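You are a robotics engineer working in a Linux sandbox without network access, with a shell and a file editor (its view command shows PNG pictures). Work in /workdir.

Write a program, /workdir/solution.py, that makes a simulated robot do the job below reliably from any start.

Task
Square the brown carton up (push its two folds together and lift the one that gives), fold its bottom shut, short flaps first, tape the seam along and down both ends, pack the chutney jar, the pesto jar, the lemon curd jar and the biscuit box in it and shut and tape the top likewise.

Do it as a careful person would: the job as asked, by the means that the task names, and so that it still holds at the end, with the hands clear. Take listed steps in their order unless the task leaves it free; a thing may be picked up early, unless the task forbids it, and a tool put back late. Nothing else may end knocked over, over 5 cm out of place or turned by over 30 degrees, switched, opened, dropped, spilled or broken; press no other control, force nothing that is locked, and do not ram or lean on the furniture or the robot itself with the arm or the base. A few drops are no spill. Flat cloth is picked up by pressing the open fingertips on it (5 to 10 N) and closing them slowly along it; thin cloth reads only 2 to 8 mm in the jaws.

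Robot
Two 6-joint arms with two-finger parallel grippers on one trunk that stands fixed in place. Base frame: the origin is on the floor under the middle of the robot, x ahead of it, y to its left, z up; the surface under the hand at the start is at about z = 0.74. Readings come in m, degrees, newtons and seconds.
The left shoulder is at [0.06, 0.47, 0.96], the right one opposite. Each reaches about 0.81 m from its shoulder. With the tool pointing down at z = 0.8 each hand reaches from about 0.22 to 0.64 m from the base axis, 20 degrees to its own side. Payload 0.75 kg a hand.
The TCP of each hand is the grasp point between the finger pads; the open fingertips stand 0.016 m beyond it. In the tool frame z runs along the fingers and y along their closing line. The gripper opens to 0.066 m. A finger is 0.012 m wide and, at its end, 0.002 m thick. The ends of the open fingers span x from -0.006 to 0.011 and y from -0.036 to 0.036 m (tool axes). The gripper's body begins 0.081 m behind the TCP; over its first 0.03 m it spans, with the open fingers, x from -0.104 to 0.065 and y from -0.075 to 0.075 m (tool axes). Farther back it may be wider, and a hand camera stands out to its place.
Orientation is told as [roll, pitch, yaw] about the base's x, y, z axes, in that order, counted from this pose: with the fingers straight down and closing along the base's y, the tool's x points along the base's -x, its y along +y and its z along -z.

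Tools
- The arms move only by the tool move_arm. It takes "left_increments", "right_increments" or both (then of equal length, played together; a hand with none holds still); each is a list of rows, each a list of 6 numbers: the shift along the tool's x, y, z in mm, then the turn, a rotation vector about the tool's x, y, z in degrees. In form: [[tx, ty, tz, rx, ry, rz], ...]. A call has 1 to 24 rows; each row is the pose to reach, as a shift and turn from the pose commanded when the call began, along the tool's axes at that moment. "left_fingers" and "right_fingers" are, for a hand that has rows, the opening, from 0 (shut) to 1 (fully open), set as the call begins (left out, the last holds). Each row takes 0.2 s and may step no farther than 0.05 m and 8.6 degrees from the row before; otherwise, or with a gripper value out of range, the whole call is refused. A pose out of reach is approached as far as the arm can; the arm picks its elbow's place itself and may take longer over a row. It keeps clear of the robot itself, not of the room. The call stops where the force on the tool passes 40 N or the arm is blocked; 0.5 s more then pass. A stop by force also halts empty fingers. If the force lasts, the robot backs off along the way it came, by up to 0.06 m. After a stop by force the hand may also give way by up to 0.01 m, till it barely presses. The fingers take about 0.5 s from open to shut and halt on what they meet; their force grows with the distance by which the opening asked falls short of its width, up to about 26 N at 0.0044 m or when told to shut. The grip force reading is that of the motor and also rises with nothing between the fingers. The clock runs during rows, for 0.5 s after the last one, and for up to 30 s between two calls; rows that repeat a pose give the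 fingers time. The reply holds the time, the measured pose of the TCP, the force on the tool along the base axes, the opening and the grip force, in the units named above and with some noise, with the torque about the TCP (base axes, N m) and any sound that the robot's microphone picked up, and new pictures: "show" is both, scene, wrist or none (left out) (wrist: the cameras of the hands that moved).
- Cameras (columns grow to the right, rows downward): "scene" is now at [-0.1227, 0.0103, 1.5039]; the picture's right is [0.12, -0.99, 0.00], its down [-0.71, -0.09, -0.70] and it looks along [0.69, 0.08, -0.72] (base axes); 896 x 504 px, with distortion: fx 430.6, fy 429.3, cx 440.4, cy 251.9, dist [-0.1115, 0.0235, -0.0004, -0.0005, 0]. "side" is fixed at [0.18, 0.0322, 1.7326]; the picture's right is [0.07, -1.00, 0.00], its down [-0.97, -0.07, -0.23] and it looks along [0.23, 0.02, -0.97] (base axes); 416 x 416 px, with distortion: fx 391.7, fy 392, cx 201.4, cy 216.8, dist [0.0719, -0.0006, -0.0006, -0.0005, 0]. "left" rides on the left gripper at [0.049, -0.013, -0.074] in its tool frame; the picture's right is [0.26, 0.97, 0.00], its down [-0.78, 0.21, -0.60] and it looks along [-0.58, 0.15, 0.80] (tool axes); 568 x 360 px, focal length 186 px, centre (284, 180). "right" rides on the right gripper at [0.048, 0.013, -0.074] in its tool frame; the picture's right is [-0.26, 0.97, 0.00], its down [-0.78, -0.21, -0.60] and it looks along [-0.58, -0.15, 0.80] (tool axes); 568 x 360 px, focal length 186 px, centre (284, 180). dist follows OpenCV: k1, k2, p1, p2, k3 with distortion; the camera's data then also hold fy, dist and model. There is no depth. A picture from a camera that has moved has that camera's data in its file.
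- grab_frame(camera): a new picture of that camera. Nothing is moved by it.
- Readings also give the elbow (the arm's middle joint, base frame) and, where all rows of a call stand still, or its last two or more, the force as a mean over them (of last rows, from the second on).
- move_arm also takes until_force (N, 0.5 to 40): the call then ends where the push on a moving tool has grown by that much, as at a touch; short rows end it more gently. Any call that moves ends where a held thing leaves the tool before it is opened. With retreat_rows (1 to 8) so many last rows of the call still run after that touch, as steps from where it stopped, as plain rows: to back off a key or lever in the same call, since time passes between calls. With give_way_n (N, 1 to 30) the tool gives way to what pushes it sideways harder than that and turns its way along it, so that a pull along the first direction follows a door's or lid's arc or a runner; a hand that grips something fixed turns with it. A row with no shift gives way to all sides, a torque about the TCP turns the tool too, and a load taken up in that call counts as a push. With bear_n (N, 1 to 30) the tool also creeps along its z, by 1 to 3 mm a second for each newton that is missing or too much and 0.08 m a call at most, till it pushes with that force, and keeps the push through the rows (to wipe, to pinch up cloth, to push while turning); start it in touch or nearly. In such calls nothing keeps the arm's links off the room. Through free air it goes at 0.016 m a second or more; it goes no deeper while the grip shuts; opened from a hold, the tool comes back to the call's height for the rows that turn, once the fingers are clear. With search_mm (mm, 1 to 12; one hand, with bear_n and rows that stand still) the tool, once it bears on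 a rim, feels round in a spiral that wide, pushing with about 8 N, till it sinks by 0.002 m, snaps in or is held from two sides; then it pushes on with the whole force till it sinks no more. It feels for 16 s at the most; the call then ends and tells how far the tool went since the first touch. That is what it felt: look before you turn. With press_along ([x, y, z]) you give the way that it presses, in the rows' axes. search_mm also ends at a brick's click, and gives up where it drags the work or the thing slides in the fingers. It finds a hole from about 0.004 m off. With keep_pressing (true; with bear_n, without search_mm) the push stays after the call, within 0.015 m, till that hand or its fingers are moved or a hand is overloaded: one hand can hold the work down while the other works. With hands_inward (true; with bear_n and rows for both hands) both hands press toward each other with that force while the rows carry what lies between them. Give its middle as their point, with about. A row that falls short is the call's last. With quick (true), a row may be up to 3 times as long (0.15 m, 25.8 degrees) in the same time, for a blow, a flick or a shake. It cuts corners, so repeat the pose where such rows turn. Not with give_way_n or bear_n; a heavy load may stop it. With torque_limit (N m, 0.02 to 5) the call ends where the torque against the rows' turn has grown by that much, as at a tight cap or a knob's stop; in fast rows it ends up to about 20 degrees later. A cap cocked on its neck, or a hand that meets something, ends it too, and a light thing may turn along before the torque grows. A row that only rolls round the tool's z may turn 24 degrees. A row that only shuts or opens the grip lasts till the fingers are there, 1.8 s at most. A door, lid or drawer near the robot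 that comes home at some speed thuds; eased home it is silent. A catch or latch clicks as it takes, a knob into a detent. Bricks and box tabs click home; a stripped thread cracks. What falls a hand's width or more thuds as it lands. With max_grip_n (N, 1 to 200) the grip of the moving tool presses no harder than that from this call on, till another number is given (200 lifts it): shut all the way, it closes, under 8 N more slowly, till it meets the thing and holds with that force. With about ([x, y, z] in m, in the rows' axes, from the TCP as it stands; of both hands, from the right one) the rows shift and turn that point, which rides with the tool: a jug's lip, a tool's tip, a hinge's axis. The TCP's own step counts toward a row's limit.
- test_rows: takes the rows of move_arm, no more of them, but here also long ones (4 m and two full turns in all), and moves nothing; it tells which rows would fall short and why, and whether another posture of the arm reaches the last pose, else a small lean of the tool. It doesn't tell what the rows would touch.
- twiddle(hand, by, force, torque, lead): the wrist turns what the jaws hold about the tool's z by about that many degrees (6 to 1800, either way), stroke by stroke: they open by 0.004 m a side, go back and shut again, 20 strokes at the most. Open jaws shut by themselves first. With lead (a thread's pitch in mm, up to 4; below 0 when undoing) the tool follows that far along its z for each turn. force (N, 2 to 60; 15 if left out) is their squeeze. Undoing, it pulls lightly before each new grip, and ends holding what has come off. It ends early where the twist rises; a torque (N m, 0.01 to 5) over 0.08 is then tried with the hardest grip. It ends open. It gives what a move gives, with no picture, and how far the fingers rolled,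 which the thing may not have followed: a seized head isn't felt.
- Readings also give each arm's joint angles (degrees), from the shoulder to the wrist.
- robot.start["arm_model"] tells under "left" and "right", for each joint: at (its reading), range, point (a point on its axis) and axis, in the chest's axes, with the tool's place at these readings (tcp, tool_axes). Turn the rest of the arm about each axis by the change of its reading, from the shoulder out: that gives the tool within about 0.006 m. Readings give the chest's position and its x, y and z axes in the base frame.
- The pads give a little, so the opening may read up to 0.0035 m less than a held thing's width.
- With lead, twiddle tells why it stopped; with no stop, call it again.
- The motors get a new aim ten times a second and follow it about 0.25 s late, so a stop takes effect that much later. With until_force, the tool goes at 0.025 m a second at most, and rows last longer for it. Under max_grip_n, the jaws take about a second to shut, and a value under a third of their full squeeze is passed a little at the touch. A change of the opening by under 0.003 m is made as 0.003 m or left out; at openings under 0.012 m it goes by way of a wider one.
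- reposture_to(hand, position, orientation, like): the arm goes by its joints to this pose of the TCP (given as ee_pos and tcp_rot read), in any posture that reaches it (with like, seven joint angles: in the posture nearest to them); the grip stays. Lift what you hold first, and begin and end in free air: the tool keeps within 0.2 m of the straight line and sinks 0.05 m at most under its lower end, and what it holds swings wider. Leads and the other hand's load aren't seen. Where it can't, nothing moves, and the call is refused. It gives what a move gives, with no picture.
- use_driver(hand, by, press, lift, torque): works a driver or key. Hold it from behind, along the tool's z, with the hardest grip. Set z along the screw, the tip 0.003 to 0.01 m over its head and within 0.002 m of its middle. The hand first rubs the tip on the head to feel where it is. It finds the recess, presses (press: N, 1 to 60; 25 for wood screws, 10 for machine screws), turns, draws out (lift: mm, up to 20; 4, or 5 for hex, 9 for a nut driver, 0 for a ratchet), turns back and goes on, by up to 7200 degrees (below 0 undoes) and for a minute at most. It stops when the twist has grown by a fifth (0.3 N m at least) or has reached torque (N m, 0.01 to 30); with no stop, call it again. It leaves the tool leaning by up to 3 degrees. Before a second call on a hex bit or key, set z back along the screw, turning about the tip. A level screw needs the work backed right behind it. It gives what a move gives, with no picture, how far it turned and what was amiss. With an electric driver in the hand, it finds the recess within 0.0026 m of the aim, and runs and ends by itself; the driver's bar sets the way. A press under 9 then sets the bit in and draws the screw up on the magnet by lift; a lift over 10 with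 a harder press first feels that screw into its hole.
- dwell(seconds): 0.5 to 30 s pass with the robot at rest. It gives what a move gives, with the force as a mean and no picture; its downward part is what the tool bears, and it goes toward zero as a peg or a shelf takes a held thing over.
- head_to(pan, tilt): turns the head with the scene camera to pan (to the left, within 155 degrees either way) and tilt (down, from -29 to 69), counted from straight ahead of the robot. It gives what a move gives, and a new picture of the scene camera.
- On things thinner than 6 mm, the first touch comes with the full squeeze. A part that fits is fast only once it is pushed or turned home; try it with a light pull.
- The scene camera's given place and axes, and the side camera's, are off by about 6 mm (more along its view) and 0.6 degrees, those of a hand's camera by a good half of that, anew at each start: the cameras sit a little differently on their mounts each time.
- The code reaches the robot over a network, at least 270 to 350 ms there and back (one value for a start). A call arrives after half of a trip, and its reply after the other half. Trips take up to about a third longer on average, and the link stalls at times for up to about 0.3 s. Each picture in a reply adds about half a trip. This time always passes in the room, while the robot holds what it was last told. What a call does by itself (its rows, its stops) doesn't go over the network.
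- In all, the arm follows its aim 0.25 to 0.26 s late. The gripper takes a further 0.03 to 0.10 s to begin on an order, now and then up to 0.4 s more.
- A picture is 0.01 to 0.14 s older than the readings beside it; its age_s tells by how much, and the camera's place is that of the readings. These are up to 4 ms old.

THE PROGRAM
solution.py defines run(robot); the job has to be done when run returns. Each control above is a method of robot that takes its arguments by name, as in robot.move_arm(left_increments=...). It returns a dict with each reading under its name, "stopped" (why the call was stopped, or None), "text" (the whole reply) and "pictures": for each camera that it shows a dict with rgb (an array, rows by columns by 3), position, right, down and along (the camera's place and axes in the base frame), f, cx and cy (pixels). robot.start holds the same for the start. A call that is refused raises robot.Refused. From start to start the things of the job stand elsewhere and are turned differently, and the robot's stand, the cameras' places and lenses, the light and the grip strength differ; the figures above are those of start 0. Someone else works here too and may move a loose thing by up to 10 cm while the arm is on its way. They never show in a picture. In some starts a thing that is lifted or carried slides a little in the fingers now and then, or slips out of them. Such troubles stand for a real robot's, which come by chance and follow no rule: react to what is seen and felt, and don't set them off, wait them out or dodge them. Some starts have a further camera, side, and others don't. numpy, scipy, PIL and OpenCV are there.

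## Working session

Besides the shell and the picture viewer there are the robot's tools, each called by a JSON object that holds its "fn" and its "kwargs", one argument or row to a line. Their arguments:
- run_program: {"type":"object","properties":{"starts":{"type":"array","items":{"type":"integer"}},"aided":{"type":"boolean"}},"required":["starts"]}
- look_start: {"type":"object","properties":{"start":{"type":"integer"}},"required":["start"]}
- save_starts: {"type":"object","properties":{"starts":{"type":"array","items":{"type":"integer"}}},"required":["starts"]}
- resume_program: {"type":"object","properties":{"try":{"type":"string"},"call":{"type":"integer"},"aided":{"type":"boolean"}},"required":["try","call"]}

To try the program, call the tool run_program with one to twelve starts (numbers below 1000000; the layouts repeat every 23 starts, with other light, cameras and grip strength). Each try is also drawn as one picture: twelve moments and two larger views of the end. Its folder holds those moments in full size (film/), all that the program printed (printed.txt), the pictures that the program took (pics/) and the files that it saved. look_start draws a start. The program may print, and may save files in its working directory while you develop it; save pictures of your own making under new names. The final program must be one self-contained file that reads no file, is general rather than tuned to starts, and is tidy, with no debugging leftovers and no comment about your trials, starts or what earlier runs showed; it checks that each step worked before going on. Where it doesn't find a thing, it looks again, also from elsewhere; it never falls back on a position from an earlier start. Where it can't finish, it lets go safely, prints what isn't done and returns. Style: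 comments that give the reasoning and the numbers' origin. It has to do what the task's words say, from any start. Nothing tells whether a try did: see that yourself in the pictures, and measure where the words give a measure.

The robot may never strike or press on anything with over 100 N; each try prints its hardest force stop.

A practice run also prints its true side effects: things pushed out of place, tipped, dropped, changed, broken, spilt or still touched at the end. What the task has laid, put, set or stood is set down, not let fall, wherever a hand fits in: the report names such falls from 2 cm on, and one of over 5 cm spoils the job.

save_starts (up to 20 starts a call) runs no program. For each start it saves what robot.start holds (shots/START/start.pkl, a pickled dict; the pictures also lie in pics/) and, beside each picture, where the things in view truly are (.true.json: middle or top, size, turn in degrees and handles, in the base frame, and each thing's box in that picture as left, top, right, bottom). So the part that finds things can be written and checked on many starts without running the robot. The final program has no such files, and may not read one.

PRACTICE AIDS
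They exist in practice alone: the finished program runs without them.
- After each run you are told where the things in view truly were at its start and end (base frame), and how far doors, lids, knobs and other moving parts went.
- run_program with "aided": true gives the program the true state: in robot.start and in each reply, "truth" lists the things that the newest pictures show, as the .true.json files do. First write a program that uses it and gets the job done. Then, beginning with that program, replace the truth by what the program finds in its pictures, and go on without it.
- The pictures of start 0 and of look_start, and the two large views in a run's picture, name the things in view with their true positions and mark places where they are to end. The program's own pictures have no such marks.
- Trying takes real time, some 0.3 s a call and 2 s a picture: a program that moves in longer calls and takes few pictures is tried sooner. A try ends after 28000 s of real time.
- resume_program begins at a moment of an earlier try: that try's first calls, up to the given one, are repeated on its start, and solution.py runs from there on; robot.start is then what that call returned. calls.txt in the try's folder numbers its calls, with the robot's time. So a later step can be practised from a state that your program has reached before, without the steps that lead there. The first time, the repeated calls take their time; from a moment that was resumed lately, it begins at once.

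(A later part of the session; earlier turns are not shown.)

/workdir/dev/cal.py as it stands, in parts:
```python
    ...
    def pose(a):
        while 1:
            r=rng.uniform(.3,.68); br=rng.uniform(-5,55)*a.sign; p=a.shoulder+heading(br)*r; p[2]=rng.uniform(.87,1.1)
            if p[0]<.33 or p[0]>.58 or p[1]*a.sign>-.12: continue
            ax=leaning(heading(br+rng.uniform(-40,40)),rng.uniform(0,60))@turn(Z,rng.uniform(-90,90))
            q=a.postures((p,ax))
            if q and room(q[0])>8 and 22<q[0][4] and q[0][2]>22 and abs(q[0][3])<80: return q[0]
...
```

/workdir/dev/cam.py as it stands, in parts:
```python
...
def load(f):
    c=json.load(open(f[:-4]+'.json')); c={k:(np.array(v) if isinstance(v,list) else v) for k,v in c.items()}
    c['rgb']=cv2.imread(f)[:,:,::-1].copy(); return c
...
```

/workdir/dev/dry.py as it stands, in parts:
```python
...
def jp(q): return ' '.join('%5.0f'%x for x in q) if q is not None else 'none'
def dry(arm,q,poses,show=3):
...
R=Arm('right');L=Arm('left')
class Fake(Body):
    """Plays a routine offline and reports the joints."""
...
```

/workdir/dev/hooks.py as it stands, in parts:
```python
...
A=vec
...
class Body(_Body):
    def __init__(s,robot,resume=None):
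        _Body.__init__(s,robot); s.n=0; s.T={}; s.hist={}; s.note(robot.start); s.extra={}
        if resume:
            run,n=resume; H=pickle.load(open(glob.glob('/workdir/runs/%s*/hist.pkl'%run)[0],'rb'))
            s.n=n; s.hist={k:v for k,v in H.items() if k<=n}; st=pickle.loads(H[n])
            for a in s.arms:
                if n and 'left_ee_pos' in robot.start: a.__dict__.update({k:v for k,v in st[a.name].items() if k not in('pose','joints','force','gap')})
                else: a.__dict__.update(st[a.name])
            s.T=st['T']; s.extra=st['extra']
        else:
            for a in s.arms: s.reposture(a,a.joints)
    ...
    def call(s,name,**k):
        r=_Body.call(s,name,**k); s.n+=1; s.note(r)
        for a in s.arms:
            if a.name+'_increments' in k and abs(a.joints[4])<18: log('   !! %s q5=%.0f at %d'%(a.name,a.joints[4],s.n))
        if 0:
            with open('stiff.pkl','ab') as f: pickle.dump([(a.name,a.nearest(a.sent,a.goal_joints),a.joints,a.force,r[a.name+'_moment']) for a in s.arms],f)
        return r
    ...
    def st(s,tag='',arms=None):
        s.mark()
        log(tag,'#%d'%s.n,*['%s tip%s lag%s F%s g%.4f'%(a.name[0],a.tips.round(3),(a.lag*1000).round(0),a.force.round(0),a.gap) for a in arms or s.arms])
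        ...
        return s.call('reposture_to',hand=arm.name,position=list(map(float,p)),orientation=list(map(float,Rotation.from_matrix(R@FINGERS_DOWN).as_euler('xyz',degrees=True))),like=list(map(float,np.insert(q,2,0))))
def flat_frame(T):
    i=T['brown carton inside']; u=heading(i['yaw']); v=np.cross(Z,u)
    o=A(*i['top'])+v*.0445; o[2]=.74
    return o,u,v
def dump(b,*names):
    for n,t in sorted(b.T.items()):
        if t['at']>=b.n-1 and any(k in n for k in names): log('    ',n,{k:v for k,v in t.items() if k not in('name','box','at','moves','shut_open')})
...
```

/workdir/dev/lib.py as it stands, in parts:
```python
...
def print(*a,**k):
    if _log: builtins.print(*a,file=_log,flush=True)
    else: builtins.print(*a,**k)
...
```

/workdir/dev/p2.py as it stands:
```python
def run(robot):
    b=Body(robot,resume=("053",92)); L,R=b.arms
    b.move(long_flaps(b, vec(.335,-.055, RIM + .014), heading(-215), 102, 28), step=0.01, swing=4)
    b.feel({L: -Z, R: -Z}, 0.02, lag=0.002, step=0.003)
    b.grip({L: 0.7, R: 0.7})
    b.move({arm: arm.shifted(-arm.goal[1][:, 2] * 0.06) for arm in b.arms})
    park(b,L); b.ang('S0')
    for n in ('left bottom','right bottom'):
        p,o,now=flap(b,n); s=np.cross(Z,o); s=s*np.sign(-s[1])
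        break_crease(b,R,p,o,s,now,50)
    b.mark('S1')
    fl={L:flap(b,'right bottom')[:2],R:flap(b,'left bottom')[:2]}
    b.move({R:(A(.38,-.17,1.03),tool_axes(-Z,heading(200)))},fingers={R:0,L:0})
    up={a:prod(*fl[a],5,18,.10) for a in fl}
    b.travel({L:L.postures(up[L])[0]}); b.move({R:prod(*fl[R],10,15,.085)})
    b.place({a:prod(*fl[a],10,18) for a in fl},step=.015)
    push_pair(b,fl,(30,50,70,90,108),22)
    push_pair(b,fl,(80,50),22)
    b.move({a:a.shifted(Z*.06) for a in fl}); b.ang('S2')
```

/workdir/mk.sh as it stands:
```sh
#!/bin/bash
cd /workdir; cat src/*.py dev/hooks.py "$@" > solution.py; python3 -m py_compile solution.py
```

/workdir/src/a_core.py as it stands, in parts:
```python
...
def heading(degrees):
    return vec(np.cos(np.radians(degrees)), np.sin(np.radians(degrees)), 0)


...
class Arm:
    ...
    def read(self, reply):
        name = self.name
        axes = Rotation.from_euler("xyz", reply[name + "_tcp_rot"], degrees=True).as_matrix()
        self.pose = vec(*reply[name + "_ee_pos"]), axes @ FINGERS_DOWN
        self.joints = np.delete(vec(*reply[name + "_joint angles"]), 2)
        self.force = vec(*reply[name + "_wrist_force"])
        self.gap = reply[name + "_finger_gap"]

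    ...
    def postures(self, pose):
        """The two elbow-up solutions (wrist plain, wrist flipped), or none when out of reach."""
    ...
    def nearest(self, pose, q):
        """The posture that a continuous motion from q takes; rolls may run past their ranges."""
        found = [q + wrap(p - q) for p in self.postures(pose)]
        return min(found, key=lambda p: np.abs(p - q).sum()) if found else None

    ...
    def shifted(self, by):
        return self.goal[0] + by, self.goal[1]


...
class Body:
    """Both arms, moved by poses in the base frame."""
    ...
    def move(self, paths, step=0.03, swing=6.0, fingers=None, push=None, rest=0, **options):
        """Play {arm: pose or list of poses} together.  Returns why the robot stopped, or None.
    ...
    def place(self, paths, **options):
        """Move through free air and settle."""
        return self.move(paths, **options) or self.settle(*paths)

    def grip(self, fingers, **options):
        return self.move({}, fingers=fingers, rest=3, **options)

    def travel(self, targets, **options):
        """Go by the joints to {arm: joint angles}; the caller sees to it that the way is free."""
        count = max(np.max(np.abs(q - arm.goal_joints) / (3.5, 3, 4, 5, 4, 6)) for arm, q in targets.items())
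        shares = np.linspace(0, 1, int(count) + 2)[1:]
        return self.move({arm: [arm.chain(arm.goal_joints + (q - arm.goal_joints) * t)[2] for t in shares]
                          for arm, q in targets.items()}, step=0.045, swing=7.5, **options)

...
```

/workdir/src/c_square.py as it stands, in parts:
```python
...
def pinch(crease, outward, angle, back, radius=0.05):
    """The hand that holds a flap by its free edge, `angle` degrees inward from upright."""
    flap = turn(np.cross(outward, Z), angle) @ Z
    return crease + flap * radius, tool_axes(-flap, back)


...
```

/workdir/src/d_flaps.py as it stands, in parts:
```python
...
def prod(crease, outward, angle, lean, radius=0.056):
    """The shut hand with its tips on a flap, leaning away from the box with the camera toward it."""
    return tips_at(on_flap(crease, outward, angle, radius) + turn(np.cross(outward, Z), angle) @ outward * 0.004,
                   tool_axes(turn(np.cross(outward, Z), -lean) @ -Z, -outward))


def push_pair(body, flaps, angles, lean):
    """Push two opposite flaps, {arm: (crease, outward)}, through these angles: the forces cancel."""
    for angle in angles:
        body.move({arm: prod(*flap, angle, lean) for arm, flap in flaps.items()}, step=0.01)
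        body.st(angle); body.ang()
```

```bash
cd /workdir && cat >> dev/dry.py <<'E'
def fake_from(run,n,quiet=False):
    import pickle
    H=pickle.load(open(glob.glob('/workdir/runs/%s*/hist.pkl'%run)[0],'rb')); st=pickle.loads(H[n])
    b=Fake(st['left']['goal_joints'],st['right']['goal_joints'],quiet); b.T=st['T']; b.extra=st['extra']; return b
def play(f,M=None,a=None,quiet=False):
    """dry-run an experiment file; M,a override the truth's carton pose."""
    import re
    src=open(f).read(); m=re.search(r'resume=\("(\d+)",(\d+)\)',src); g=globals()
    h=open('/workdir/dev/hooks.py').read(); exec(h[h.index('def flat_frame'):].replace('def dump','def dump_'),g)
    if M is not None:
        def flap(b,n):
            s=np.cross(Z,a); o={'left':-a,'right':a,'back':s,'front':-s}[n.split()[0]]
            return M+o*(.1017 if abs(o@a)>.5 else .0767)+Z*.004*(abs(o@a)<.5),o,0 if abs(o@a)>.5 else -28
        g['flap']=flap
    g['BB']=fake_from(m[1],int(m[2]),quiet)
    exec(re.sub(r'Body\(robot,resume=\("\d+",\d+\)\)','BB',src),g); g['run'](None)
E
python3 - <<'E'
exec(open('/workdir/dev/dry.py').read())
play('/workdir/dev/p2.py',A(.335,-.055,.913),heading(145))
E
```

```text
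r    58    -6   118    -2    40    95 [ 0.28  -0.126  0.959] room 60 q5 40 step 7 rad 0.31 low 0.942 
l    43    46    39    28    90    10 [0.406 0.004 0.959] room 24 q5 84 step 2 rad 0.55 low 0.942 
l    41    51    20    29   105    14 [0.422 0.027 1.012] room 18 q5 96 step 13 rad 0.55 low 0.969 
r    59   -14   116    -2    50    95 [ 0.264 -0.149  1.012] room 61 q5 45 step 5 rad 0.28 low 0.969 
l    40    -9    96     0    93     5 [0.3   0.27  1.064] room 21 q5 93 step 4 rad 0.31 low 1.003 
r    45    31    53     0    95   -10 [ 0.418 -0.113  0.997] room 31 q5 50 step 10 rad 0.28 low 0.995 
r    45    31    63     0    86   -10 [ 0.418 -0.113  0.947] room 33 q5 86 step 3 rad 0.51 low 0.947 
r    67    36    73   -49    87    21 [ 0.397 -0.098  0.935] room 34 q5 82 step 3 rad 0.50 low 0.907 
r    57    30    69   -25    82     6 [ 0.407 -0.105  0.944] room 35 q5 82 step 3 rad 0.50 low 0.910 
r    60    29    61   -25    91     4 [ 0.387 -0.092  0.994] room 35 q5 87 step 5 rad 0.50 low 0.954 
r    68    33    51     0    96    13 [0.252 0.003 0.997] room 30 q5 91 step 4 rad 0.50 low 0.978 
r    68    32    61    -0    86    13 [0.252 0.003 0.947] room 32 q5 86 step 3 rad 0.51 low 0.947 
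r    46    35    74    50    84   -20 [ 0.273 -0.012  0.935] room 35 q5 81 step 3 rad 0.50 low 0.907 
r    56    30    70    25    81    -3 [ 0.263 -0.005  0.944] room 36 q5 81 step 3 rad 0.50 low 0.910 
r    53    29    62    25    90    -2 [ 0.283 -0.018  0.994] room 36 q5 85 step 5 rad 0.50 low 0.954 
r    43    16    75     0    89    23 [ 0.38  -0.17   1.014] room 37 q5 88 step 3 rad 0.44 low 0.983 
l    40    -9    96     0    93     5 [0.3   0.27  1.064] room 33 q5 93 step 0 rad 0.31 low 1.064 
l    72    19    72   -11    75  -141 [0.256 0.001 1.013] room 34 q5 75 step 6 rad 0.32 low 1.013 
r    40    34    50    15    99    77 [ 0.409 -0.107  0.997] room 27 q5 91 step 6 rad 0.45 low 0.997 
l    72    20    79   -12    67  -140 [0.256 0.    0.969] room 34 q5 67 step 3 rad 0.45 low 0.969 
r    38    35    55    17    95    74 [ 0.414 -0.11   0.969] room 28 q5 95 step 2 rad 0.52 low 0.969 
l    71    21    80   -15    62  -139 [ 0.272 -0.011  0.963] room 36 q5 62 step 2 rad 0.46 low 0.963 
r    39    34    58    21    94    74 [ 0.398 -0.099  0.963] room 31 q5 94 step 2 rad 0.52 low 0.963 
l    70    24    77   -14    61  -140 [ 0.285 -0.02   0.952] room 35 q5 61 step 2 rad 0.46 low 0.952 
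r    40    34    61    21    91    75 [ 0.385 -0.09   0.952] room 33 q5 91 step 2 rad 0.51 low 0.952 
l    70    27    76   -14    60  -140 [ 0.294 -0.026  0.936] room 35 q5 60 step 1 rad 0.48 low 0.936 
r    42    33    65    21    87    75 [ 0.376 -0.084  0.936] room 37 q5 87 step 2 rad 0.51 low 0.936 
l    69    28    77   -15    57  -140 [ 0.298 -0.029  0.917] room 35 q5 57 step 1 rad 0.48 low 0.917 
r    42    34    68    22    84    74 [ 0.372 -0.081  0.917] room 36 q5 84 step 2 rad 0.51 low 0.917 
l    69    29    79   -15    54  -139 [ 0.296 -0.028  0.899] room 36 q5 54 step 1 rad 0.48 low 0.899 
r    42    35    69    22    82    73 [ 0.374 -0.082  0.899] room 35 q5 82 step 1 rad 0.51 low 0.899 
l    69    27    76   -14    58  -140 [ 0.296 -0.028  0.927] room 35 q5 56 step 1 rad 0.48 low 0.909 
r    42    33    66    21    86    74 [ 0.374 -0.082  0.927] room 36 q5 83 step 1 rad 0.51 low 0.909 
l    70    24    77   -14    61  -140 [ 0.285 -0.02   0.952] room 35 q5 59 step 1 rad 0.47 low 0.935 
r    40    34    61    21    91    75 [ 0.385 -0.09   0.952] room 35 q5 87 step 2 rad 0.51 low 0.935 
l    70    23    68   -13    72  -143 [ 0.285 -0.02   1.012] room 32 q5 67 step 5 rad 0.47 low 0.982 
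r    40    34    49    22   102    79 [ 0.385 -0.09   1.012] room 24 q5 96 step 7 rad 0.51 low 0.982 
```

```bash
cd /workdir && ./mk.sh dev/p2.py && python3 dev/zone.py
```

```text
(no output)
```

{"fn": "resume_program", "kwargs": {
  "try": "053_start0",
  "call": 92,
  "aided": true
}}

```text
start 0: the program ran to its end; ended at 207 s after 51 calls; force stops 0; side effects: none; picture: runs/054_start0/film.png
truly, at the start (base frame, m): brown carton middle [0.358, 0.006, 0.742], turned -72.0 degrees; chutney jar middle [0.684, 0.192, 0.778], turned 73.0 degrees; brown carton inside top [0.316, -0.008, 0.818], turned -72.0 degrees; pesto jar middle [0.605, 0.204, 0.778], turned 82.0 degrees; lemon curd jar middle [0.526, 0.217, 0.778], turned 91.0 degrees; biscuit box middle [0.447, 0.229, 0.774], turned 81.0 degrees; brown carton back bottom flap middle [0.319, -0.164, 0.751], turned to 0.0 degrees (shut 90.0, open 0.0); brown carton back wall middle [0.404, -0.137, 0.751], turned to 178.0 degrees (shut 90.0, open 0.0); brown carton front bottom flap middle [0.274, -0.021, 0.742], turned to 0.0 degrees (shut 90.0, open 0.0); brown carton left bottom flap middle [0.27, 0.004, 0.748], turned to 0.0 degrees (shut 90.0, open 0.0); brown carton left wall middle [0.351, 0.03, 0.748], turned to 2.0 degrees (shut 90.0, open 0.0); brown carton back top flap middle [0.488, -0.11, 0.751], turned to 0.0 degrees (shut 90.0, open 0.0); brown carton front top flap middle [0.443, 0.033, 0.742], turned to 0.0 degrees (shut 90.0, open 0.0); brown carton left top flap middle [0.432, 0.055, 0.748], turned to 0.0 degrees (shut 90.0, open 0.0); pantry tray middle [0.558, 0.212, 0.746], turned 81.0 degrees
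truly, at the end (base frame, m): brown carton middle [0.368, 0.032, 0.866], turned 158.0 degrees; chutney jar middle [0.684, 0.192, 0.778], turned 73.0 degrees; brown carton inside top [0.339, -0.04, 0.911], turned 158.0 degrees; pesto jar middle [0.605, 0.204, 0.778], turned 82.0 degrees; lemon curd jar middle [0.526, 0.217, 0.778], turned 91.0 degrees; biscuit box middle [0.447, 0.229, 0.774], turned 81.0 degrees; brown carton left bottom flap middle [0.403, -0.063, 0.937], turned to 50.8 degrees (shut 90.0, open 0.0); brown carton right bottom flap middle [0.267, -0.012, 0.938], turned to 49.5 degrees (shut 90.0, open 0.0); brown carton front bottom flap middle [0.375, 0.05, 0.95], turned to -30.9 degrees (shut 90.0, open 0.0); brown carton back bottom flap middle [0.297, -0.123, 0.952], turned to -24.7 degrees (shut 90.0, open 0.0); brown carton left wall middle [0.43, -0.076, 0.866], turned to 86.7 degrees (shut 90.0, open 0.0); brown carton right wall middle [0.241, 0.0, 0.866], turned to 86.7 degrees (shut 90.0, open 0.0); brown carton back wall middle [0.303, -0.108, 0.866], turned to 93.3 degrees (shut 90.0, open 0.0); brown carton left top flap middle [0.431, -0.076, 0.782], turned to -1.1 degrees (shut 90.0, open 0.0); brown carton right top flap middle [0.242, 0.0, 0.782], turned to 0.9 degrees (shut 90.0, open 0.0); brown carton front top flap middle [0.367, 0.031, 0.778], turned to 1.8 degrees (shut 90.0, open 0.0)
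truly, parts that move: brown carton back bottom flap turns from 90 (shut) to 0 (open) degrees: 0 at the start, -48.8 to 0.6 on the way, -24.7 at the end; brown carton back wall turns from 90 (shut) to 0 (open) degrees: 178 at the start, 45 to 178 on the way, 93.3 at the end; brown carton front bottom flap turns from 90 (shut) to 0 (open) degrees: 0 at the start, -58.3 to 2 on the way, -30.9 at the end; brown carton left bottom flap turns from 90 (shut) to 0 (open) degrees: 0 at the start, -2.1 to 79.7 on the way, 50.8 at the end; brown carton left wall turns from 90 (shut) to 0 (open) degrees: 2 at the start, 2 to 135 on the way, 86.7 at the end; brown carton back top flap turns from 90 (shut) to 0 (open) degrees: 0 at the start, -0.4 to 4.7 on the way, 0.3 at the end; brown carton front top flap turns from 90 (shut) to 0 (open) degrees: 0 at the start, 0 to 2.4 on the way, 1.8 at the end; brown carton left top flap turns from 90 (shut) to 0 (open) degrees: 0 at the start, -1.2 to 0 on the way, -1.1 at the end
```

```bash
cd /workdir && ./L
```

```text
/workdir/runs/054_start0/ 03:31
S0 #100 baB=-25 frB=-28 lw=90 | c [0.382, 0.021, 0.866] 146.0 90 
pinched #104 r tip[ 0.423 -0.1    0.947] lag[ 2. -1. -0.] F[5. 4. 0.] g0.0025
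 #105 baB=-25 frB=-28 lw=89 | c [0.375, 0.021, 0.867] 148.0 90 
bent #106 r tip[ 0.402 -0.085  0.935] lag[ 0. -1.  0.] F[ 0. -1.  3.] g0.0027
 #107 baB=-25 frB=-28 leB=48 lw=88 | c [0.37, 0.025, 0.867] 150.0 90 
left #111 baB=-25 frB=-28 leB=22 lw=87 | c [0.373, 0.021, 0.866] 151.0 90 
pinched #115 r tip[0.244 0.008 0.946] lag[-1. -1.  2.] F[-4. -9.  0.] g0.0025
 #116 baB=-25 frB=-28 leB=22 lw=85 | c [0.37, 0.03, 0.866] 154.0 90 
bent #117 r tip[ 0.268 -0.006  0.941] lag[-3. -1. -6.] F[-0. -0.  9.] g0.0025
 #118 baB=-25 frB=-28 leB=22 lw=84 riB=48 | c [0.371, 0.027, 0.866] 155.0 90 
left #122 baB=-25 frB=-28 leB=22 lw=84 riB=23 | c [0.373, 0.029, 0.866] 155.0 90 
== MARK S1 122
30 #128 l tip[ 0.26  -0.005  0.963] lag[ 2. -1.  1.] F[-1.  0.  2.] g0.0000 r tip[ 0.41  -0.071  0.965] lag[-5.  4. -2.] F[14. 10.  2.] g0.0000
 #129 baB=-25 frB=-28 leB=30 lw=84 riB=34 | c [0.37, 0.03, 0.866] 156.0 90 
50 #130 l tip[ 0.267 -0.016  0.954] lag[ 8.  2. -2.] F[-6.  9.  1.] g0.0000 r tip[ 0.399 -0.065  0.956] lag[-8.  6. -4.] F[14. 10.  4.] g0.0000
 #131 baB=-25 frB=-28 leB=45 lw=82 riB=48 | c [0.369, 0.027, 0.866] 157.0 90 
70 #132 l tip[ 0.276 -0.023  0.939] lag[ 9.  3. -3.] F[-7. 10.  1.] g0.0000 r tip[ 0.389 -0.059  0.94 ] lag[-7.  5. -4.] F[12.  9.  3.] g0.0000
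 #133 baB=-25 frB=-28 leB=65 lw=82 riB=65 | c [0.369, 0.027, 0.866] 158.0 90 
90 #134 l tip[ 0.281 -0.026  0.93 ] lag[  9.   3. -12.] F[-6.  5. 17.] g0.0000 r tip[ 0.387 -0.057  0.93 ] lag[ -8.   6. -13.] F[ 8.  2. 10.] g0.0000
 #135 baB=-31 frB=-30 leB=75 lw=81 riB=76 | c [0.369, 0.026, 0.866] 158.0 90 
108 #136 l tip[ 0.283 -0.026  0.928] lag[  5.   4. -28.] F[-8. 11. 32.] g0.0000 r tip[ 0.388 -0.057  0.929] lag[ -8.   6. -29.] F[ 3. -7. 34.] g0.0000
 #137 baB=-32 frB=-32 leB=78 lw=82 riB=78 | c [0.37, 0.027, 0.866] 158.0 90 
80 #138 l tip[ 0.287 -0.021  0.929] lag[ 0. -1. -2.] F[ 1.  1. -4.] g0.0000 r tip[ 0.383 -0.054  0.928] lag[-3.  2. -2.] F[ 2.  0. -3.] g0.0000
 #139 baB=-25 frB=-31 leB=80 lw=87 riB=76 | c [0.368, 0.032, 0.866] 158.0 90 
50 #140 l tip[ 0.275 -0.012  0.95 ] lag[ 1. -2.  2.] F[ 3. -6. -2.] g0.0000 r tip[ 0.392 -0.06   0.951] lag[-1.  1.  1.] F[-10.  -9.  -1.] g0.0000
 #141 baB=-25 frB=-31 leB=56 lw=87 riB=51 | c [0.368, 0.032, 0.866] 158.0 90 
S2 #143 baB=-25 frB=-31 leB=51 lw=87 riB=50 | c [0.368, 0.032, 0.866] 158.0 90 
```

View /workdir/v/zone.png

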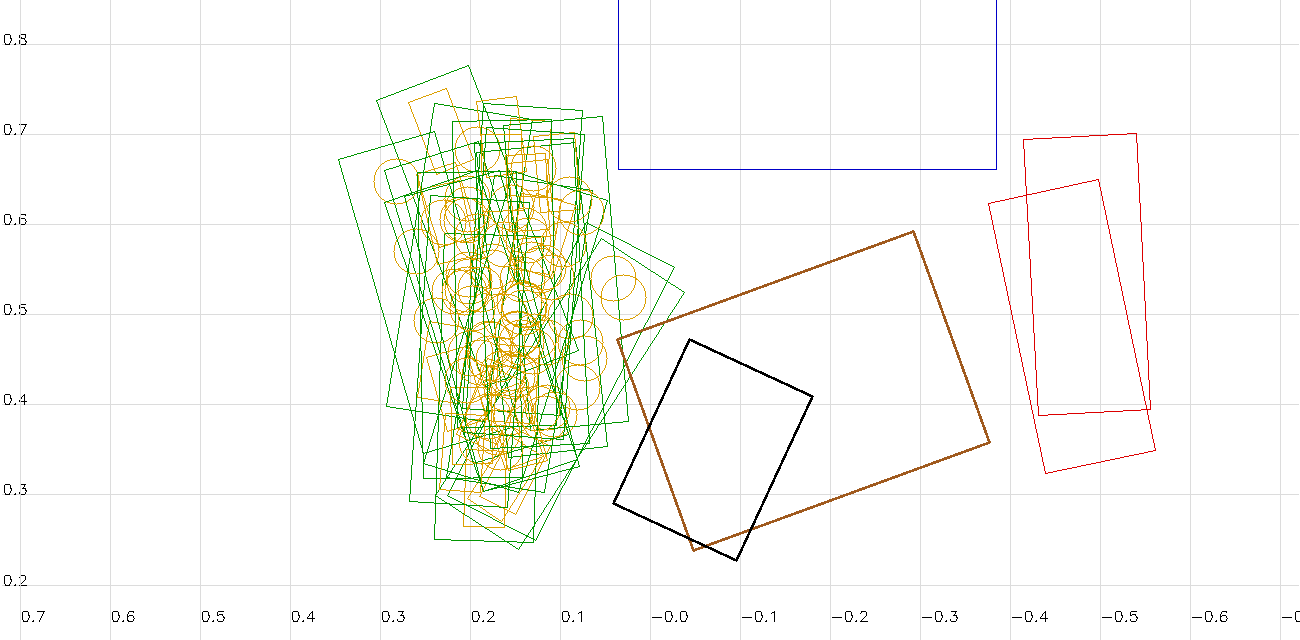

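```bash
cd /workdir
cat > dev/p3.py <<'E'
def run(robot):
    b=Body(robot,resume=("054",143)); L,R=b.arms
    fl={L:flap(b,'front bottom')[:2],R:flap(b,'back bottom')[:2]}
    b.move({L:L.shifted(A(-.02,.08,.04)),R:R.shifted(A(0,-.08,0))})
    b.travel({a:a.nearest(prod(*fl[a],-35,30,.13),a.goal_joints) for a in fl})
    b.move({a:prod(*fl[a],-50,45,.085) for a in fl})
    b.place({a:prod(*fl[a],-45,45) for a in fl},step=.015)
    for g,l in ((-25,42),(-10,35),(0,30),(8,28),(16,26),(24,25),(35,25)):
        push_pair(b,fl,(g,),l)
        if max(np.linalg.norm(a.lag) for a in fl)>.02: break
    push_pair(b,fl,(0,-20),35)
E
python3 - <<'E'
exec(open('/workdir/dev/dry.py').read())
play('/workdir/dev/p3.py')
E
```

```text
l    71     5    86   -15    73  -138 [0.256 0.065 1.052] room 37 q5 72 step 5 rad 0.38 low 1.022 
r    36    28    59    21   102    69 [ 0.391 -0.139  1.012] room 19 q5 102 step 12 rad 0.49 low 1.012 Traceback (most recent call last):
  File "<stdin>", line 2, in <module>
  File "<string>", line 64, in play
  File "<string>", line 5, in run
  File "<string>", line 281, in travel
  File "<string>", line 232, in move
  File "<string>", line 32, in aim
  File "<string>", line 142, in aim
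Failed: the left arm cannot reach [0.295 0.079 1.045]
```

```bash
cd /workdir && python3 - <<'E'
exec(open('/workdir/dev/dry.py').read())
for M,ang in ((A(.339,-.04,.917),158),(A(.335,-.055,.917),145),(A(.33,-.06,.917),180)):
  a=heading(ang); s=np.cross(Z,a)
  for arm,o in ((L,-s),(R,s)):
    for g,l in ((-45,45),(0,30),(45,25),(90,25)):
        p,Rm=prod(M+o*.0767,o,g,l)
        print(ang,arm.name,g,[jp(q) for q in arm.postures((p,Rm))][:1],[jp(q) for q in arm.postures((p,Rm*(-1,-1,1)))][:1])
E
```

```text
158 left -45 ['   34    24    86    48    68    84'] ['   34    24    86    48    68   -96']
158 left 0 ['   44    27    72    29    72   105'] ['   44    27    72    29    72   -75']
158 left 45 ['   50    32    63    23    74   113'] ['   50    32    63    23    74   -67']
158 left 90 ['   52    35    65    23    68   113'] ['   52    35    65    23    68   -67']
158 right -45 ['   45   -12   134    47    22   118'] ['   45   -12   134    47    22   -62']
158 right 0 ['   51    -2   112    13    42   155'] ['   51    -2   112    13    42   -25']
158 right 45 ['   53     8   100     8    48   161'] ['   53     8   100     8    48   -19']
158 right 90 ['   54    14   100     9    42   161'] ['   54    14   100     9    42   -19']
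145 left -45 ['   35    38    62    45    83    83'] ['   35    38    62    45    83   -97']
145 left 0 ['   44    38    51    30    86    98'] ['   44    38    51    30    86   -82']
145 left 45 ['   50    42    46    24    86   105'] ['   50    42    46    24    86   -75']
145 left 90 ['   52    44    50    24    80   104'] ['   52    44    50    24    80   -76']
145 right -45 ['   58   -17   138   -10    13  -168'] ['   58   -17   138   -10    13    12']
145 right 0 ['   57    -6   116    -2    40  -177'] ['   57    -6   116    -2    40     3']
145 right 45 ['   57     5   105    -1    46  -177'] ['   57     5   105    -1    46     3']
145 right 90 ['   57    11   104    -1    40  -177'] ['   57    11   104    -1    40     3']
180 left -45 ['   44     9   108    52    40    99'] ['   44     9   108    52    40   -81']
180 left 0 ['   52    17    87    22    54   132'] ['   52    17    87    22    54   -48']
180 left 45 ['   56    26    73    16    61   141'] ['   56    26    73    16    61   -39']
180 left 90 ['   57    31    72    16    56   141'] ['   57    31    72    16    56   -39']
180 right -45 ['   27    -2   124    55    50    83'] ['   27    -2   124    55    50   -97']
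180 right 0 ['   39     1   108    28    54   116'] ['   39     1   108    28    54   -64']
180 right 45 ['   46     8   100    21    55   126'] ['   46     8   100    21    55   -54']
180 right 90 ['   48    13   100    22    49   126'] ['   48    13   100    22    49   -54']
```

```bash
cd /workdir && sed -i 's/b.travel({a:a.nearest(prod(\*fl\[a\],-35,30,.13),a.goal_joints) for a in fl})/b.travel({a:a.postures(prod(*fl[a],-35,30,.13))[0] for a in fl})/; s/L:L.shifted(A(-.02,.08,.04))/L:L.shifted(A(0,.1,.04))/' dev/p3.py && python3 - <<'E'
exec(open('/workdir/dev/dry.py').read())
play('/workdir/dev/p3.py')
E
./mk.sh dev/p3.py
```

```text
l    67     3    88   -14    72  -141 [0.276 0.085 1.052] room 34 q5 71 step 6 rad 0.37 low 1.022 
r    36    28    59    21   102    69 [ 0.391 -0.139  1.012] room 19 q5 102 step 12 rad 0.49 low 1.012 
l    35    21    72    29    81   101 [0.397 0.104 1.021] room 39 q5 72 step 6 rad 0.38 low 1.007 
r    47   -18   119    13    52   153 [ 0.274 -0.18   1.021] room 22 q5 52 step 2 rad 0.26 low 1.013 
l    31    22    86    48    71    83 [0.393 0.095 0.969] room 48 q5 71 step 6 rad 0.45 low 0.966 
r    44   -18   137    42    25   123 [ 0.278 -0.171  0.969] room 27 q5 25 step 16 rad 0.23 low 0.966 <<<<
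l    34    24    86    48    67    84 [0.384 0.071 0.954] room 46 q5 67 step 2 rad 0.46 low 0.952 
r    47   -12   134    46    21   120 [ 0.287 -0.147  0.954] room 42 q5 21 step 3 rad 0.24 low 0.952 
l    37    24    82    44    68    90 [0.378 0.057 0.966] room 46 q5 67 step 2 rad 0.46 low 0.958 
r    48   -10   128    32    26   136 [ 0.293 -0.133  0.966] room 39 q5 22 step 6 rad 0.26 low 0.958 
l    41    25    76    35    70    99 [0.373 0.045 0.971] room 45 q5 69 step 5 rad 0.47 low 0.969 
r    51    -6   119    18    35   151 [ 0.298 -0.121  0.971] room 24 q5 30 step 9 rad 0.29 low 0.969 
l    44    26    72    29    72   105 [0.369 0.036 0.973] room 44 q5 71 step 3 rad 0.48 low 0.972 
r    52    -3   113    12    42   157 [ 0.302 -0.112  0.973] room 18 q5 38 step 4 rad 0.32 low 0.972 
l    49    31    64    23    74   113 [0.357 0.005 0.965] room 39 q5 74 step 1 rad 0.50 low 0.965 
r    54     6   102     8    48   162 [ 0.314 -0.081  0.965] room 13 q5 48 step 1 rad 0.37 low 0.965 
l    42    25    75    35    70   101 [0.369 0.036 0.973] room 41 q5 70 step 3 rad 0.48 low 0.967 
r    51    -5   117    17    35   152 [ 0.302 -0.112  0.973] room 15 q5 35 step 4 rad 0.31 low 0.967 
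l    40    24    78    36    70    98 [0.376 0.053 0.968] room 45 q5 70 step 1 rad 0.47 low 0.968 
r    50    -8   121    19    34   149 [ 0.295 -0.129  0.968] room 24 q5 34 step 2 rad 0.29 low 0.968 
```

{"fn": "resume_program", "kwargs": {
  "try": "054_start0",
  "call": 143,
  "aided": true
}}

```text
start 0: the program ran to its end; ended at 231 s after 16 calls; force stops 0; side effects: carton back bottom is still touched; carton front bottom is still touched; picture: runs/055_start0/film.png
truly, at the start (base frame, m): brown carton middle [0.358, 0.006, 0.742], turned -72.0 degrees; chutney jar middle [0.684, 0.192, 0.778], turned 73.0 degrees; brown carton inside top [0.316, -0.008, 0.818], turned -72.0 degrees; pesto jar middle [0.605, 0.204, 0.778], turned 82.0 degrees; lemon curd jar middle [0.526, 0.217, 0.778], turned 91.0 degrees; biscuit box middle [0.447, 0.229, 0.774], turned 81.0 degrees; brown carton back bottom flap middle [0.319, -0.164, 0.751], turned to 0.0 degrees (shut 90.0, open 0.0); brown carton back wall middle [0.404, -0.137, 0.751], turned to 178.0 degrees (shut 90.0, open 0.0); brown carton front bottom flap middle [0.274, -0.021, 0.742], turned to 0.0 degrees (shut 90.0, open 0.0); brown carton left bottom flap middle [0.27, 0.004, 0.748], turned to 0.0 degrees (shut 90.0, open 0.0); brown carton left wall middle [0.351, 0.03, 0.748], turned to 2.0 degrees (shut 90.0, open 0.0); brown carton back top flap middle [0.488, -0.11, 0.751], turned to 0.0 degrees (shut 90.0, open 0.0); brown carton front top flap middle [0.443, 0.033, 0.742], turned to 0.0 degrees (shut 90.0, open 0.0); brown carton left top flap middle [0.432, 0.055, 0.748], turned to 0.0 degrees (shut 90.0, open 0.0); pantry tray middle [0.558, 0.212, 0.746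], turned 81.0 degrees
truly, at the end (base frame, m): brown carton middle [0.414, 0.014, 0.873], turned 157.0 degrees; chutney jar middle [0.684, 0.192, 0.778], turned 73.0 degrees; brown carton inside top [0.386, -0.059, 0.915], turned 157.0 degrees; pesto jar middle [0.605, 0.204, 0.778], turned 82.0 degrees; lemon curd jar middle [0.526, 0.217, 0.778], turned 91.0 degrees; biscuit box middle [0.447, 0.229, 0.774], turned 81.0 degrees; brown carton back bottom flap middle [0.31, -0.116, 0.957], turned to -18.6 degrees (shut 90.0, open 0.0); brown carton front bottom flap middle [0.423, 0.024, 0.959], turned to -23.5 degrees (shut 90.0, open 0.0); brown carton right bottom flap middle [0.294, -0.025, 0.947], turned to 48.3 degrees (shut 90.0, open 0.0); brown carton back wall middle [0.312, -0.101, 0.871], turned to 109.1 degrees (shut 90.0, open 0.0); brown carton left bottom flap middle [0.437, -0.067, 0.939], turned to 50.4 degrees (shut 90.0, open 0.0); brown carton right wall middle [0.27, -0.003, 0.877], turned to 70.9 degrees (shut 90.0, open 0.0); brown carton left wall middle [0.457, -0.084, 0.867], turned to 70.9 degrees (shut 90.0, open 0.0); brown carton back top flap middle [0.309, -0.097, 0.782], turned to 0.3 degrees (shut 90.0, open 0.0); brown carton front top flap middle [0.411, 0.017, 0.784], turned to 1.1 degrees (shut 90.0, open 0.0); brown carton right top flap middle [0.268, 0.0, 0.792], turned to 0.9 degrees (shut 90.0, open 0.0)
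truly, parts that move: brown carton back bottom flap turns from 90 (shut) to 0 (open) degrees: 0 at the start, -31.5 to 0 on the way, -18.6 at the end; brown carton back wall turns from 90 (shut) to 0 (open) degrees: 178 at the start, 85.2 to 178 on the way, 109.1 at the end; brown carton front bottom flap turns from 90 (shut) to 0 (open) degrees: 0 at the start, -32.3 to 0 on the way, -23.5 at the end; brown carton left bottom flap turns from 90 (shut) to 0 (open) degrees: 0 at the start, -1.4 to 79.7 on the way, 50.4 at the end; brown carton left wall turns from 90 (shut) to 0 (open) degrees: 2 at the start, 2 to 94.8 on the way, 70.9 at the end; brown carton back top flap turns from 90 (shut) to 0 (open) degrees: 0 at the start, -0.4 to 0.8 on the way, 0.3 at the end; brown carton front top flap turns from 90 (shut) to 0 (open) degrees: 0 at the start, 0 to 2.4 on the way, 1.1 at the end; brown carton left top flap turns from 90 (shut) to 0 (open) degrees: 0 at the start, -1.1 to 0 on the way, -1.1 at the end
```

```bash
cd /workdir && ./L; python3 dev/mont.py last scene 1.1 4 280,100,700,450
```

```text
/workdir/runs/055_start0/ 03:36
-25 #150 l tip[0.382 0.06  0.965] lag[-4. -2.  1.] F[-2.  2. -4.] g0.0000 r tip[ 0.293 -0.134  0.966] lag[-0.  1.  0.] F[-4. -5. -2.] g0.0000
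 #151 baB=-19 frB=-23 leB=51 lw=81 riB=49 | c [0.375, 0.029, 0.866] 157.0 90 
-10 #152 l tip[0.376 0.047 0.972] lag[-3. -2. -1.] F[-6.  7. -2.] g0.0000 r tip[ 0.298 -0.121  0.97 ] lag[-0.  1.  1.] F[-5. -7. -2.] g0.0000
 #153 baB=-16 frB=-22 leB=50 lw=73 riB=49 | c [0.43, 0.009, 0.888] 153.0 94 
0 #154 l tip[0.385 0.049 0.972] lag[-15. -13.   1.] F[-5. 11. -4.] g0.0000 r tip[ 0.303 -0.115  0.971] lag[-2.  3.  2.] F[-5. -9. -2.] g0.0000
 #155 baB=-12 frB=-18 leB=50 lw=77 riB=48 | c [0.43, 0.015, 0.888] 151.0 94 
0 #156 l tip[0.379 0.043 0.97 ] lag[-10.  -7.   3.] F[11. -6. -1.] g0.0000 r tip[ 0.301 -0.113  0.97 ] lag[0. 2. 3.] F[3. 3. 1.] g0.0000
 #157 baB=-14 frB=-23 leB=50 lw=75 riB=48 | c [0.432, 0.007, 0.894] 149.0 95 
-20 #158 l tip[0.378 0.055 0.967] lag[-2. -2.  1.] F[10. -7.  0.] g0.0000 r tip[ 0.294 -0.129  0.967] lag[ 0. -0.  2.] F[4. 6. 0.] g0.0000
 #159 baB=-19 frB=-24 leB=50 lw=71 riB=48 | c [0.416, 0.013, 0.873] 156.0 92 
/workdir/runs/055_start0 6 (1848, 770)
```

View /workdir/v/m.png

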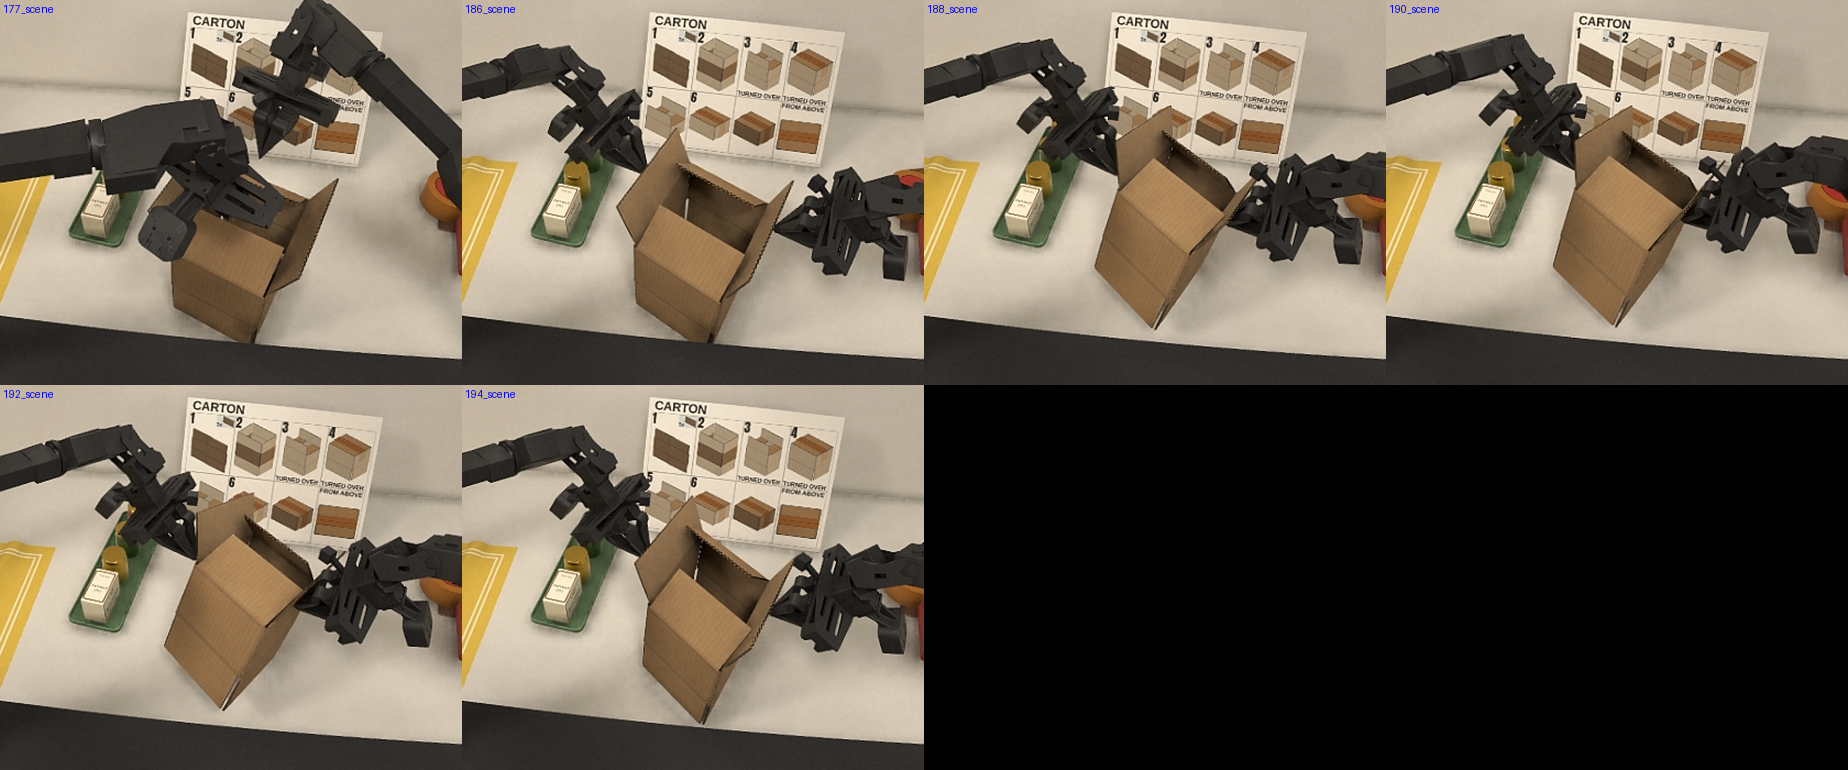

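```bash
cd /workdir
cat > dev/p3.py <<'E'
def run(robot):
    b=Body(robot,resume=("054",143)); L,R=b.arms
    b.move({L:L.shifted(A(0,.1,.04)),R:R.shifted(A(0,-.08,0))})
    b.travel({L:A(40,-9,96,0,93,5)})
    p,o,now=flap(b,'back bottom'); a=np.cross(o,Z)
    pt,ax=pinch(p,o,now,a)
    b.travel({R:R.postures((pt-ax[:,2]*.06,ax))[0]},fingers={R:.8})
    b.place({R:(pt,ax)},step=.015); b.grip({R:0}); b.st('pinch',[R]); b.ang()
    for g in (-10,0,8,16,24,32,42,50):
        b.move({R:pinch(p,o,g,a)},step=.01,swing=4); b.st(g,[R]); b.ang()
        if np.linalg.norm(R.lag)>.015: break
    b.move({R:pinch(p,o,g/3,a)},step=.01,swing=4)
    b.grip({R:.8}); b.move({R:R.shifted(-R.goal[1][:,2]*.06)}); b.ang('free')
E
python3 - <<'E'
exec(open('/workdir/dev/dry.py').read())
play('/workdir/dev/p3.py',quiet=True)
E
./mk.sh dev/p3.py
```

```text
r    59    49    37    -6   125    79 [ 0.31  -0.091  0.946] room 1 q5 118 step 9 rad 0.55 low 0.927 <<<<Traceback (most recent call last):
  File "<stdin>", line 2, in <module>
  File "<string>", line 64, in play
  File "<string>", line 10, in run
  File "<string>", line 232, in move
  File "<string>", line 32, in aim
  File "<string>", line 142, in aim
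Failed: the right arm cannot reach [ 0.314 -0.081  0.958]
```

{"fn": "resume_program", "kwargs": {
  "try": "054_start0",
  "call": 143,
  "aided": true
}}

```text
start 0: the program crashed; ended at 235 s after 20 calls; force stops 0; side effects: carton back bottom is still touched; picture: runs/056_start0/film.png
truly, at the start (base frame, m): brown carton middle [0.358, 0.006, 0.742], turned -72.0 degrees; chutney jar middle [0.684, 0.192, 0.778], turned 73.0 degrees; brown carton inside top [0.316, -0.008, 0.818], turned -72.0 degrees; pesto jar middle [0.605, 0.204, 0.778], turned 82.0 degrees; lemon curd jar middle [0.526, 0.217, 0.778], turned 91.0 degrees; biscuit box middle [0.447, 0.229, 0.774], turned 81.0 degrees; brown carton back bottom flap middle [0.319, -0.164, 0.751], turned to 0.0 degrees (shut 90.0, open 0.0); brown carton back wall middle [0.404, -0.137, 0.751], turned to 178.0 degrees (shut 90.0, open 0.0); brown carton front bottom flap middle [0.274, -0.021, 0.742], turned to 0.0 degrees (shut 90.0, open 0.0); brown carton left bottom flap middle [0.27, 0.004, 0.748], turned to 0.0 degrees (shut 90.0, open 0.0); brown carton left wall middle [0.351, 0.03, 0.748], turned to 2.0 degrees (shut 90.0, open 0.0); brown carton back top flap middle [0.488, -0.11, 0.751], turned to 0.0 degrees (shut 90.0, open 0.0); brown carton front top flap middle [0.443, 0.033, 0.742], turned to 0.0 degrees (shut 90.0, open 0.0); brown carton left top flap middle [0.432, 0.055, 0.748], turned to 0.0 degrees (shut 90.0, open 0.0); pantry tray middle [0.558, 0.212, 0.746], turned 81.0 degrees
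truly, at the end (base frame, m): brown carton middle [0.374, 0.056, 0.865], turned 159.0 degrees; chutney jar middle [0.684, 0.192, 0.778], turned 73.0 degrees; brown carton inside top [0.348, -0.014, 0.913], turned 159.0 degrees; pesto jar middle [0.605, 0.204, 0.778], turned 82.0 degrees; lemon curd jar middle [0.526, 0.217, 0.778], turned 91.0 degrees; biscuit box middle [0.447, 0.229, 0.774], turned 81.0 degrees; brown carton back bottom flap middle [0.321, -0.081, 0.96], turned to 4.1 degrees (shut 90.0, open 0.0); brown carton back wall middle [0.319, -0.087, 0.872], turned to 90.1 degrees (shut 90.0, open 0.0); brown carton right bottom flap middle [0.28, 0.014, 0.94], turned to 49.5 degrees (shut 90.0, open 0.0); brown carton left bottom flap middle [0.415, -0.039, 0.939], turned to 50.8 degrees (shut 90.0, open 0.0); brown carton right wall middle [0.252, 0.021, 0.868], turned to 89.9 degrees (shut 90.0, open 0.0); brown carton left wall middle [0.442, -0.053, 0.868], turned to 89.9 degrees (shut 90.0, open 0.0); brown carton front bottom flap middle [0.383, 0.078, 0.947], turned to -30.9 degrees (shut 90.0, open 0.0); brown carton back top flap middle [0.318, -0.091, 0.783], turned to 0.3 degrees (shut 90.0, open 0.0); brown carton right top flap middle [0.251, 0.017, 0.783], turned to 0.9 degrees (shut 90.0, open 0.0); brown carton left top flap middle [0.441, -0.057, 0.783], turned to -1.1 degrees (shut 90.0, open 0.0)
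truly, parts that move: brown carton back bottom flap turns from 90 (shut) to 0 (open) degrees: 0 at the start, -24.8 to 4.1 on the way, 4.1 at the end; brown carton back wall turns from 90 (shut) to 0 (open) degrees: 178 at the start, 90.1 to 178 on the way, 90.1 at the end; brown carton front bottom flap turns from 90 (shut) to 0 (open) degrees: 0 at the start, -30.9 to 0 on the way, -30.9 at the end; brown carton left bottom flap turns from 90 (shut) to 0 (open) degrees: 0 at the start, 0 to 50.8 on the way, 50.8 at the end; brown carton left wall turns from 90 (shut) to 0 (open) degrees: 2 at the start, 2 to 89.9 on the way, 89.9 at the end; brown carton back top flap turns from 90 (shut) to 0 (open) degrees: 0 at the start, 0 to 0.3 on the way, 0.3 at the end; brown carton front top flap turns from 90 (shut) to 0 (open) degrees: 0 at the start, 0 to 1.8 on the way, 1.8 at the end; brown carton left top flap turns from 90 (shut) to 0 (open) degrees: 0 at the start, -1.1 to 0 on the way, -1.1 at the end
Traceback (most recent call last):
  File "solution.py", line 573, in run
    b.move({R:pinch(p,o,g,a)},step=.01,swing=4); b.st(g,[R]); b.ang()
    ~~~~~~^^^^^^^^^^^^^^^^^^^^^^^^^^^^^^^^^^^^^
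  File "solution.py", line 232, in move
    rows[arm].append(arm.aim(pose))
                     ~~~~~~~^^^^^^
  File "solution.py", line 142, in aim
    raise Failed(f"the {self.name} arm cannot reach {np.round(pose[0], 3)}")
<run_path>.Failed: the right arm cannot reach [ 0.314 -0.081  0.958]
```

```bash
cd /workdir && ./L; python3 dev/mont.py last scene 1.1 4 280,100,700,450 -8:
```

```text
/workdir/runs/056_start0/ 03:38
pinch #150 r tip[ 0.297 -0.121  0.946] lag[1. 0. 2.] F[-2. -3.  2.] g0.0025
 #151 baB=-25 frB=-31 leB=51 lw=85 riB=49 | c [0.368, 0.035, 0.868] 161.0 90 
-10 #152 r tip[ 0.301 -0.112  0.95 ] lag[-0. -1.  0.] F[-4. -5. -1.] g0.0025
 #153 baB=-13 frB=-31 leB=51 lw=85 riB=49 | c [0.37, 0.038, 0.867] 161.0 89 
0 #154 r tip[ 0.303 -0.106  0.952] lag[ 0. -2. -1.] F[-4. -6. -0.] g0.0025
 #155 baB=-4 frB=-31 leB=51 lw=84 riB=49 | c [0.371, 0.039, 0.867] 161.0 89 
8 #156 r tip[ 0.308 -0.103  0.952] lag[-3. -0. -1.] F[-4. -8.  0.] g0.0027
 #157 frB=-31 leB=51 lw=88 riB=49 | c [0.369, 0.041, 0.866] 159.0 89 
16 #158 r tip[ 0.313 -0.098  0.955] lag[-7. -1. -6.] F[-3. -8.  5.] g0.0036
 #159 baB=4 frB=-31 leB=51 lw=90 riB=50 | c [0.37, 0.045, 0.866] 159.0 88 
24 #160 r tip[ 0.315 -0.094  0.958] lag[ -7.  -1. -10.] F[-2. -8.  7.] g0.0084
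 #161 baB=4 frB=-31 leB=51 lw=90 riB=50 | c [0.372, 0.05, 0.866] 159.0 87 
32 #162 r tip[ 0.317 -0.092  0.957] lag[ -7.   1. -11.] F[-3. -9.  9.] g0.0151
 #163 baB=4 frB=-31 leB=51 lw=90 riB=50 | c [0.374, 0.056, 0.865] 159.0 87 
/workdir/runs/056_start0 8 (1848, 770)
```

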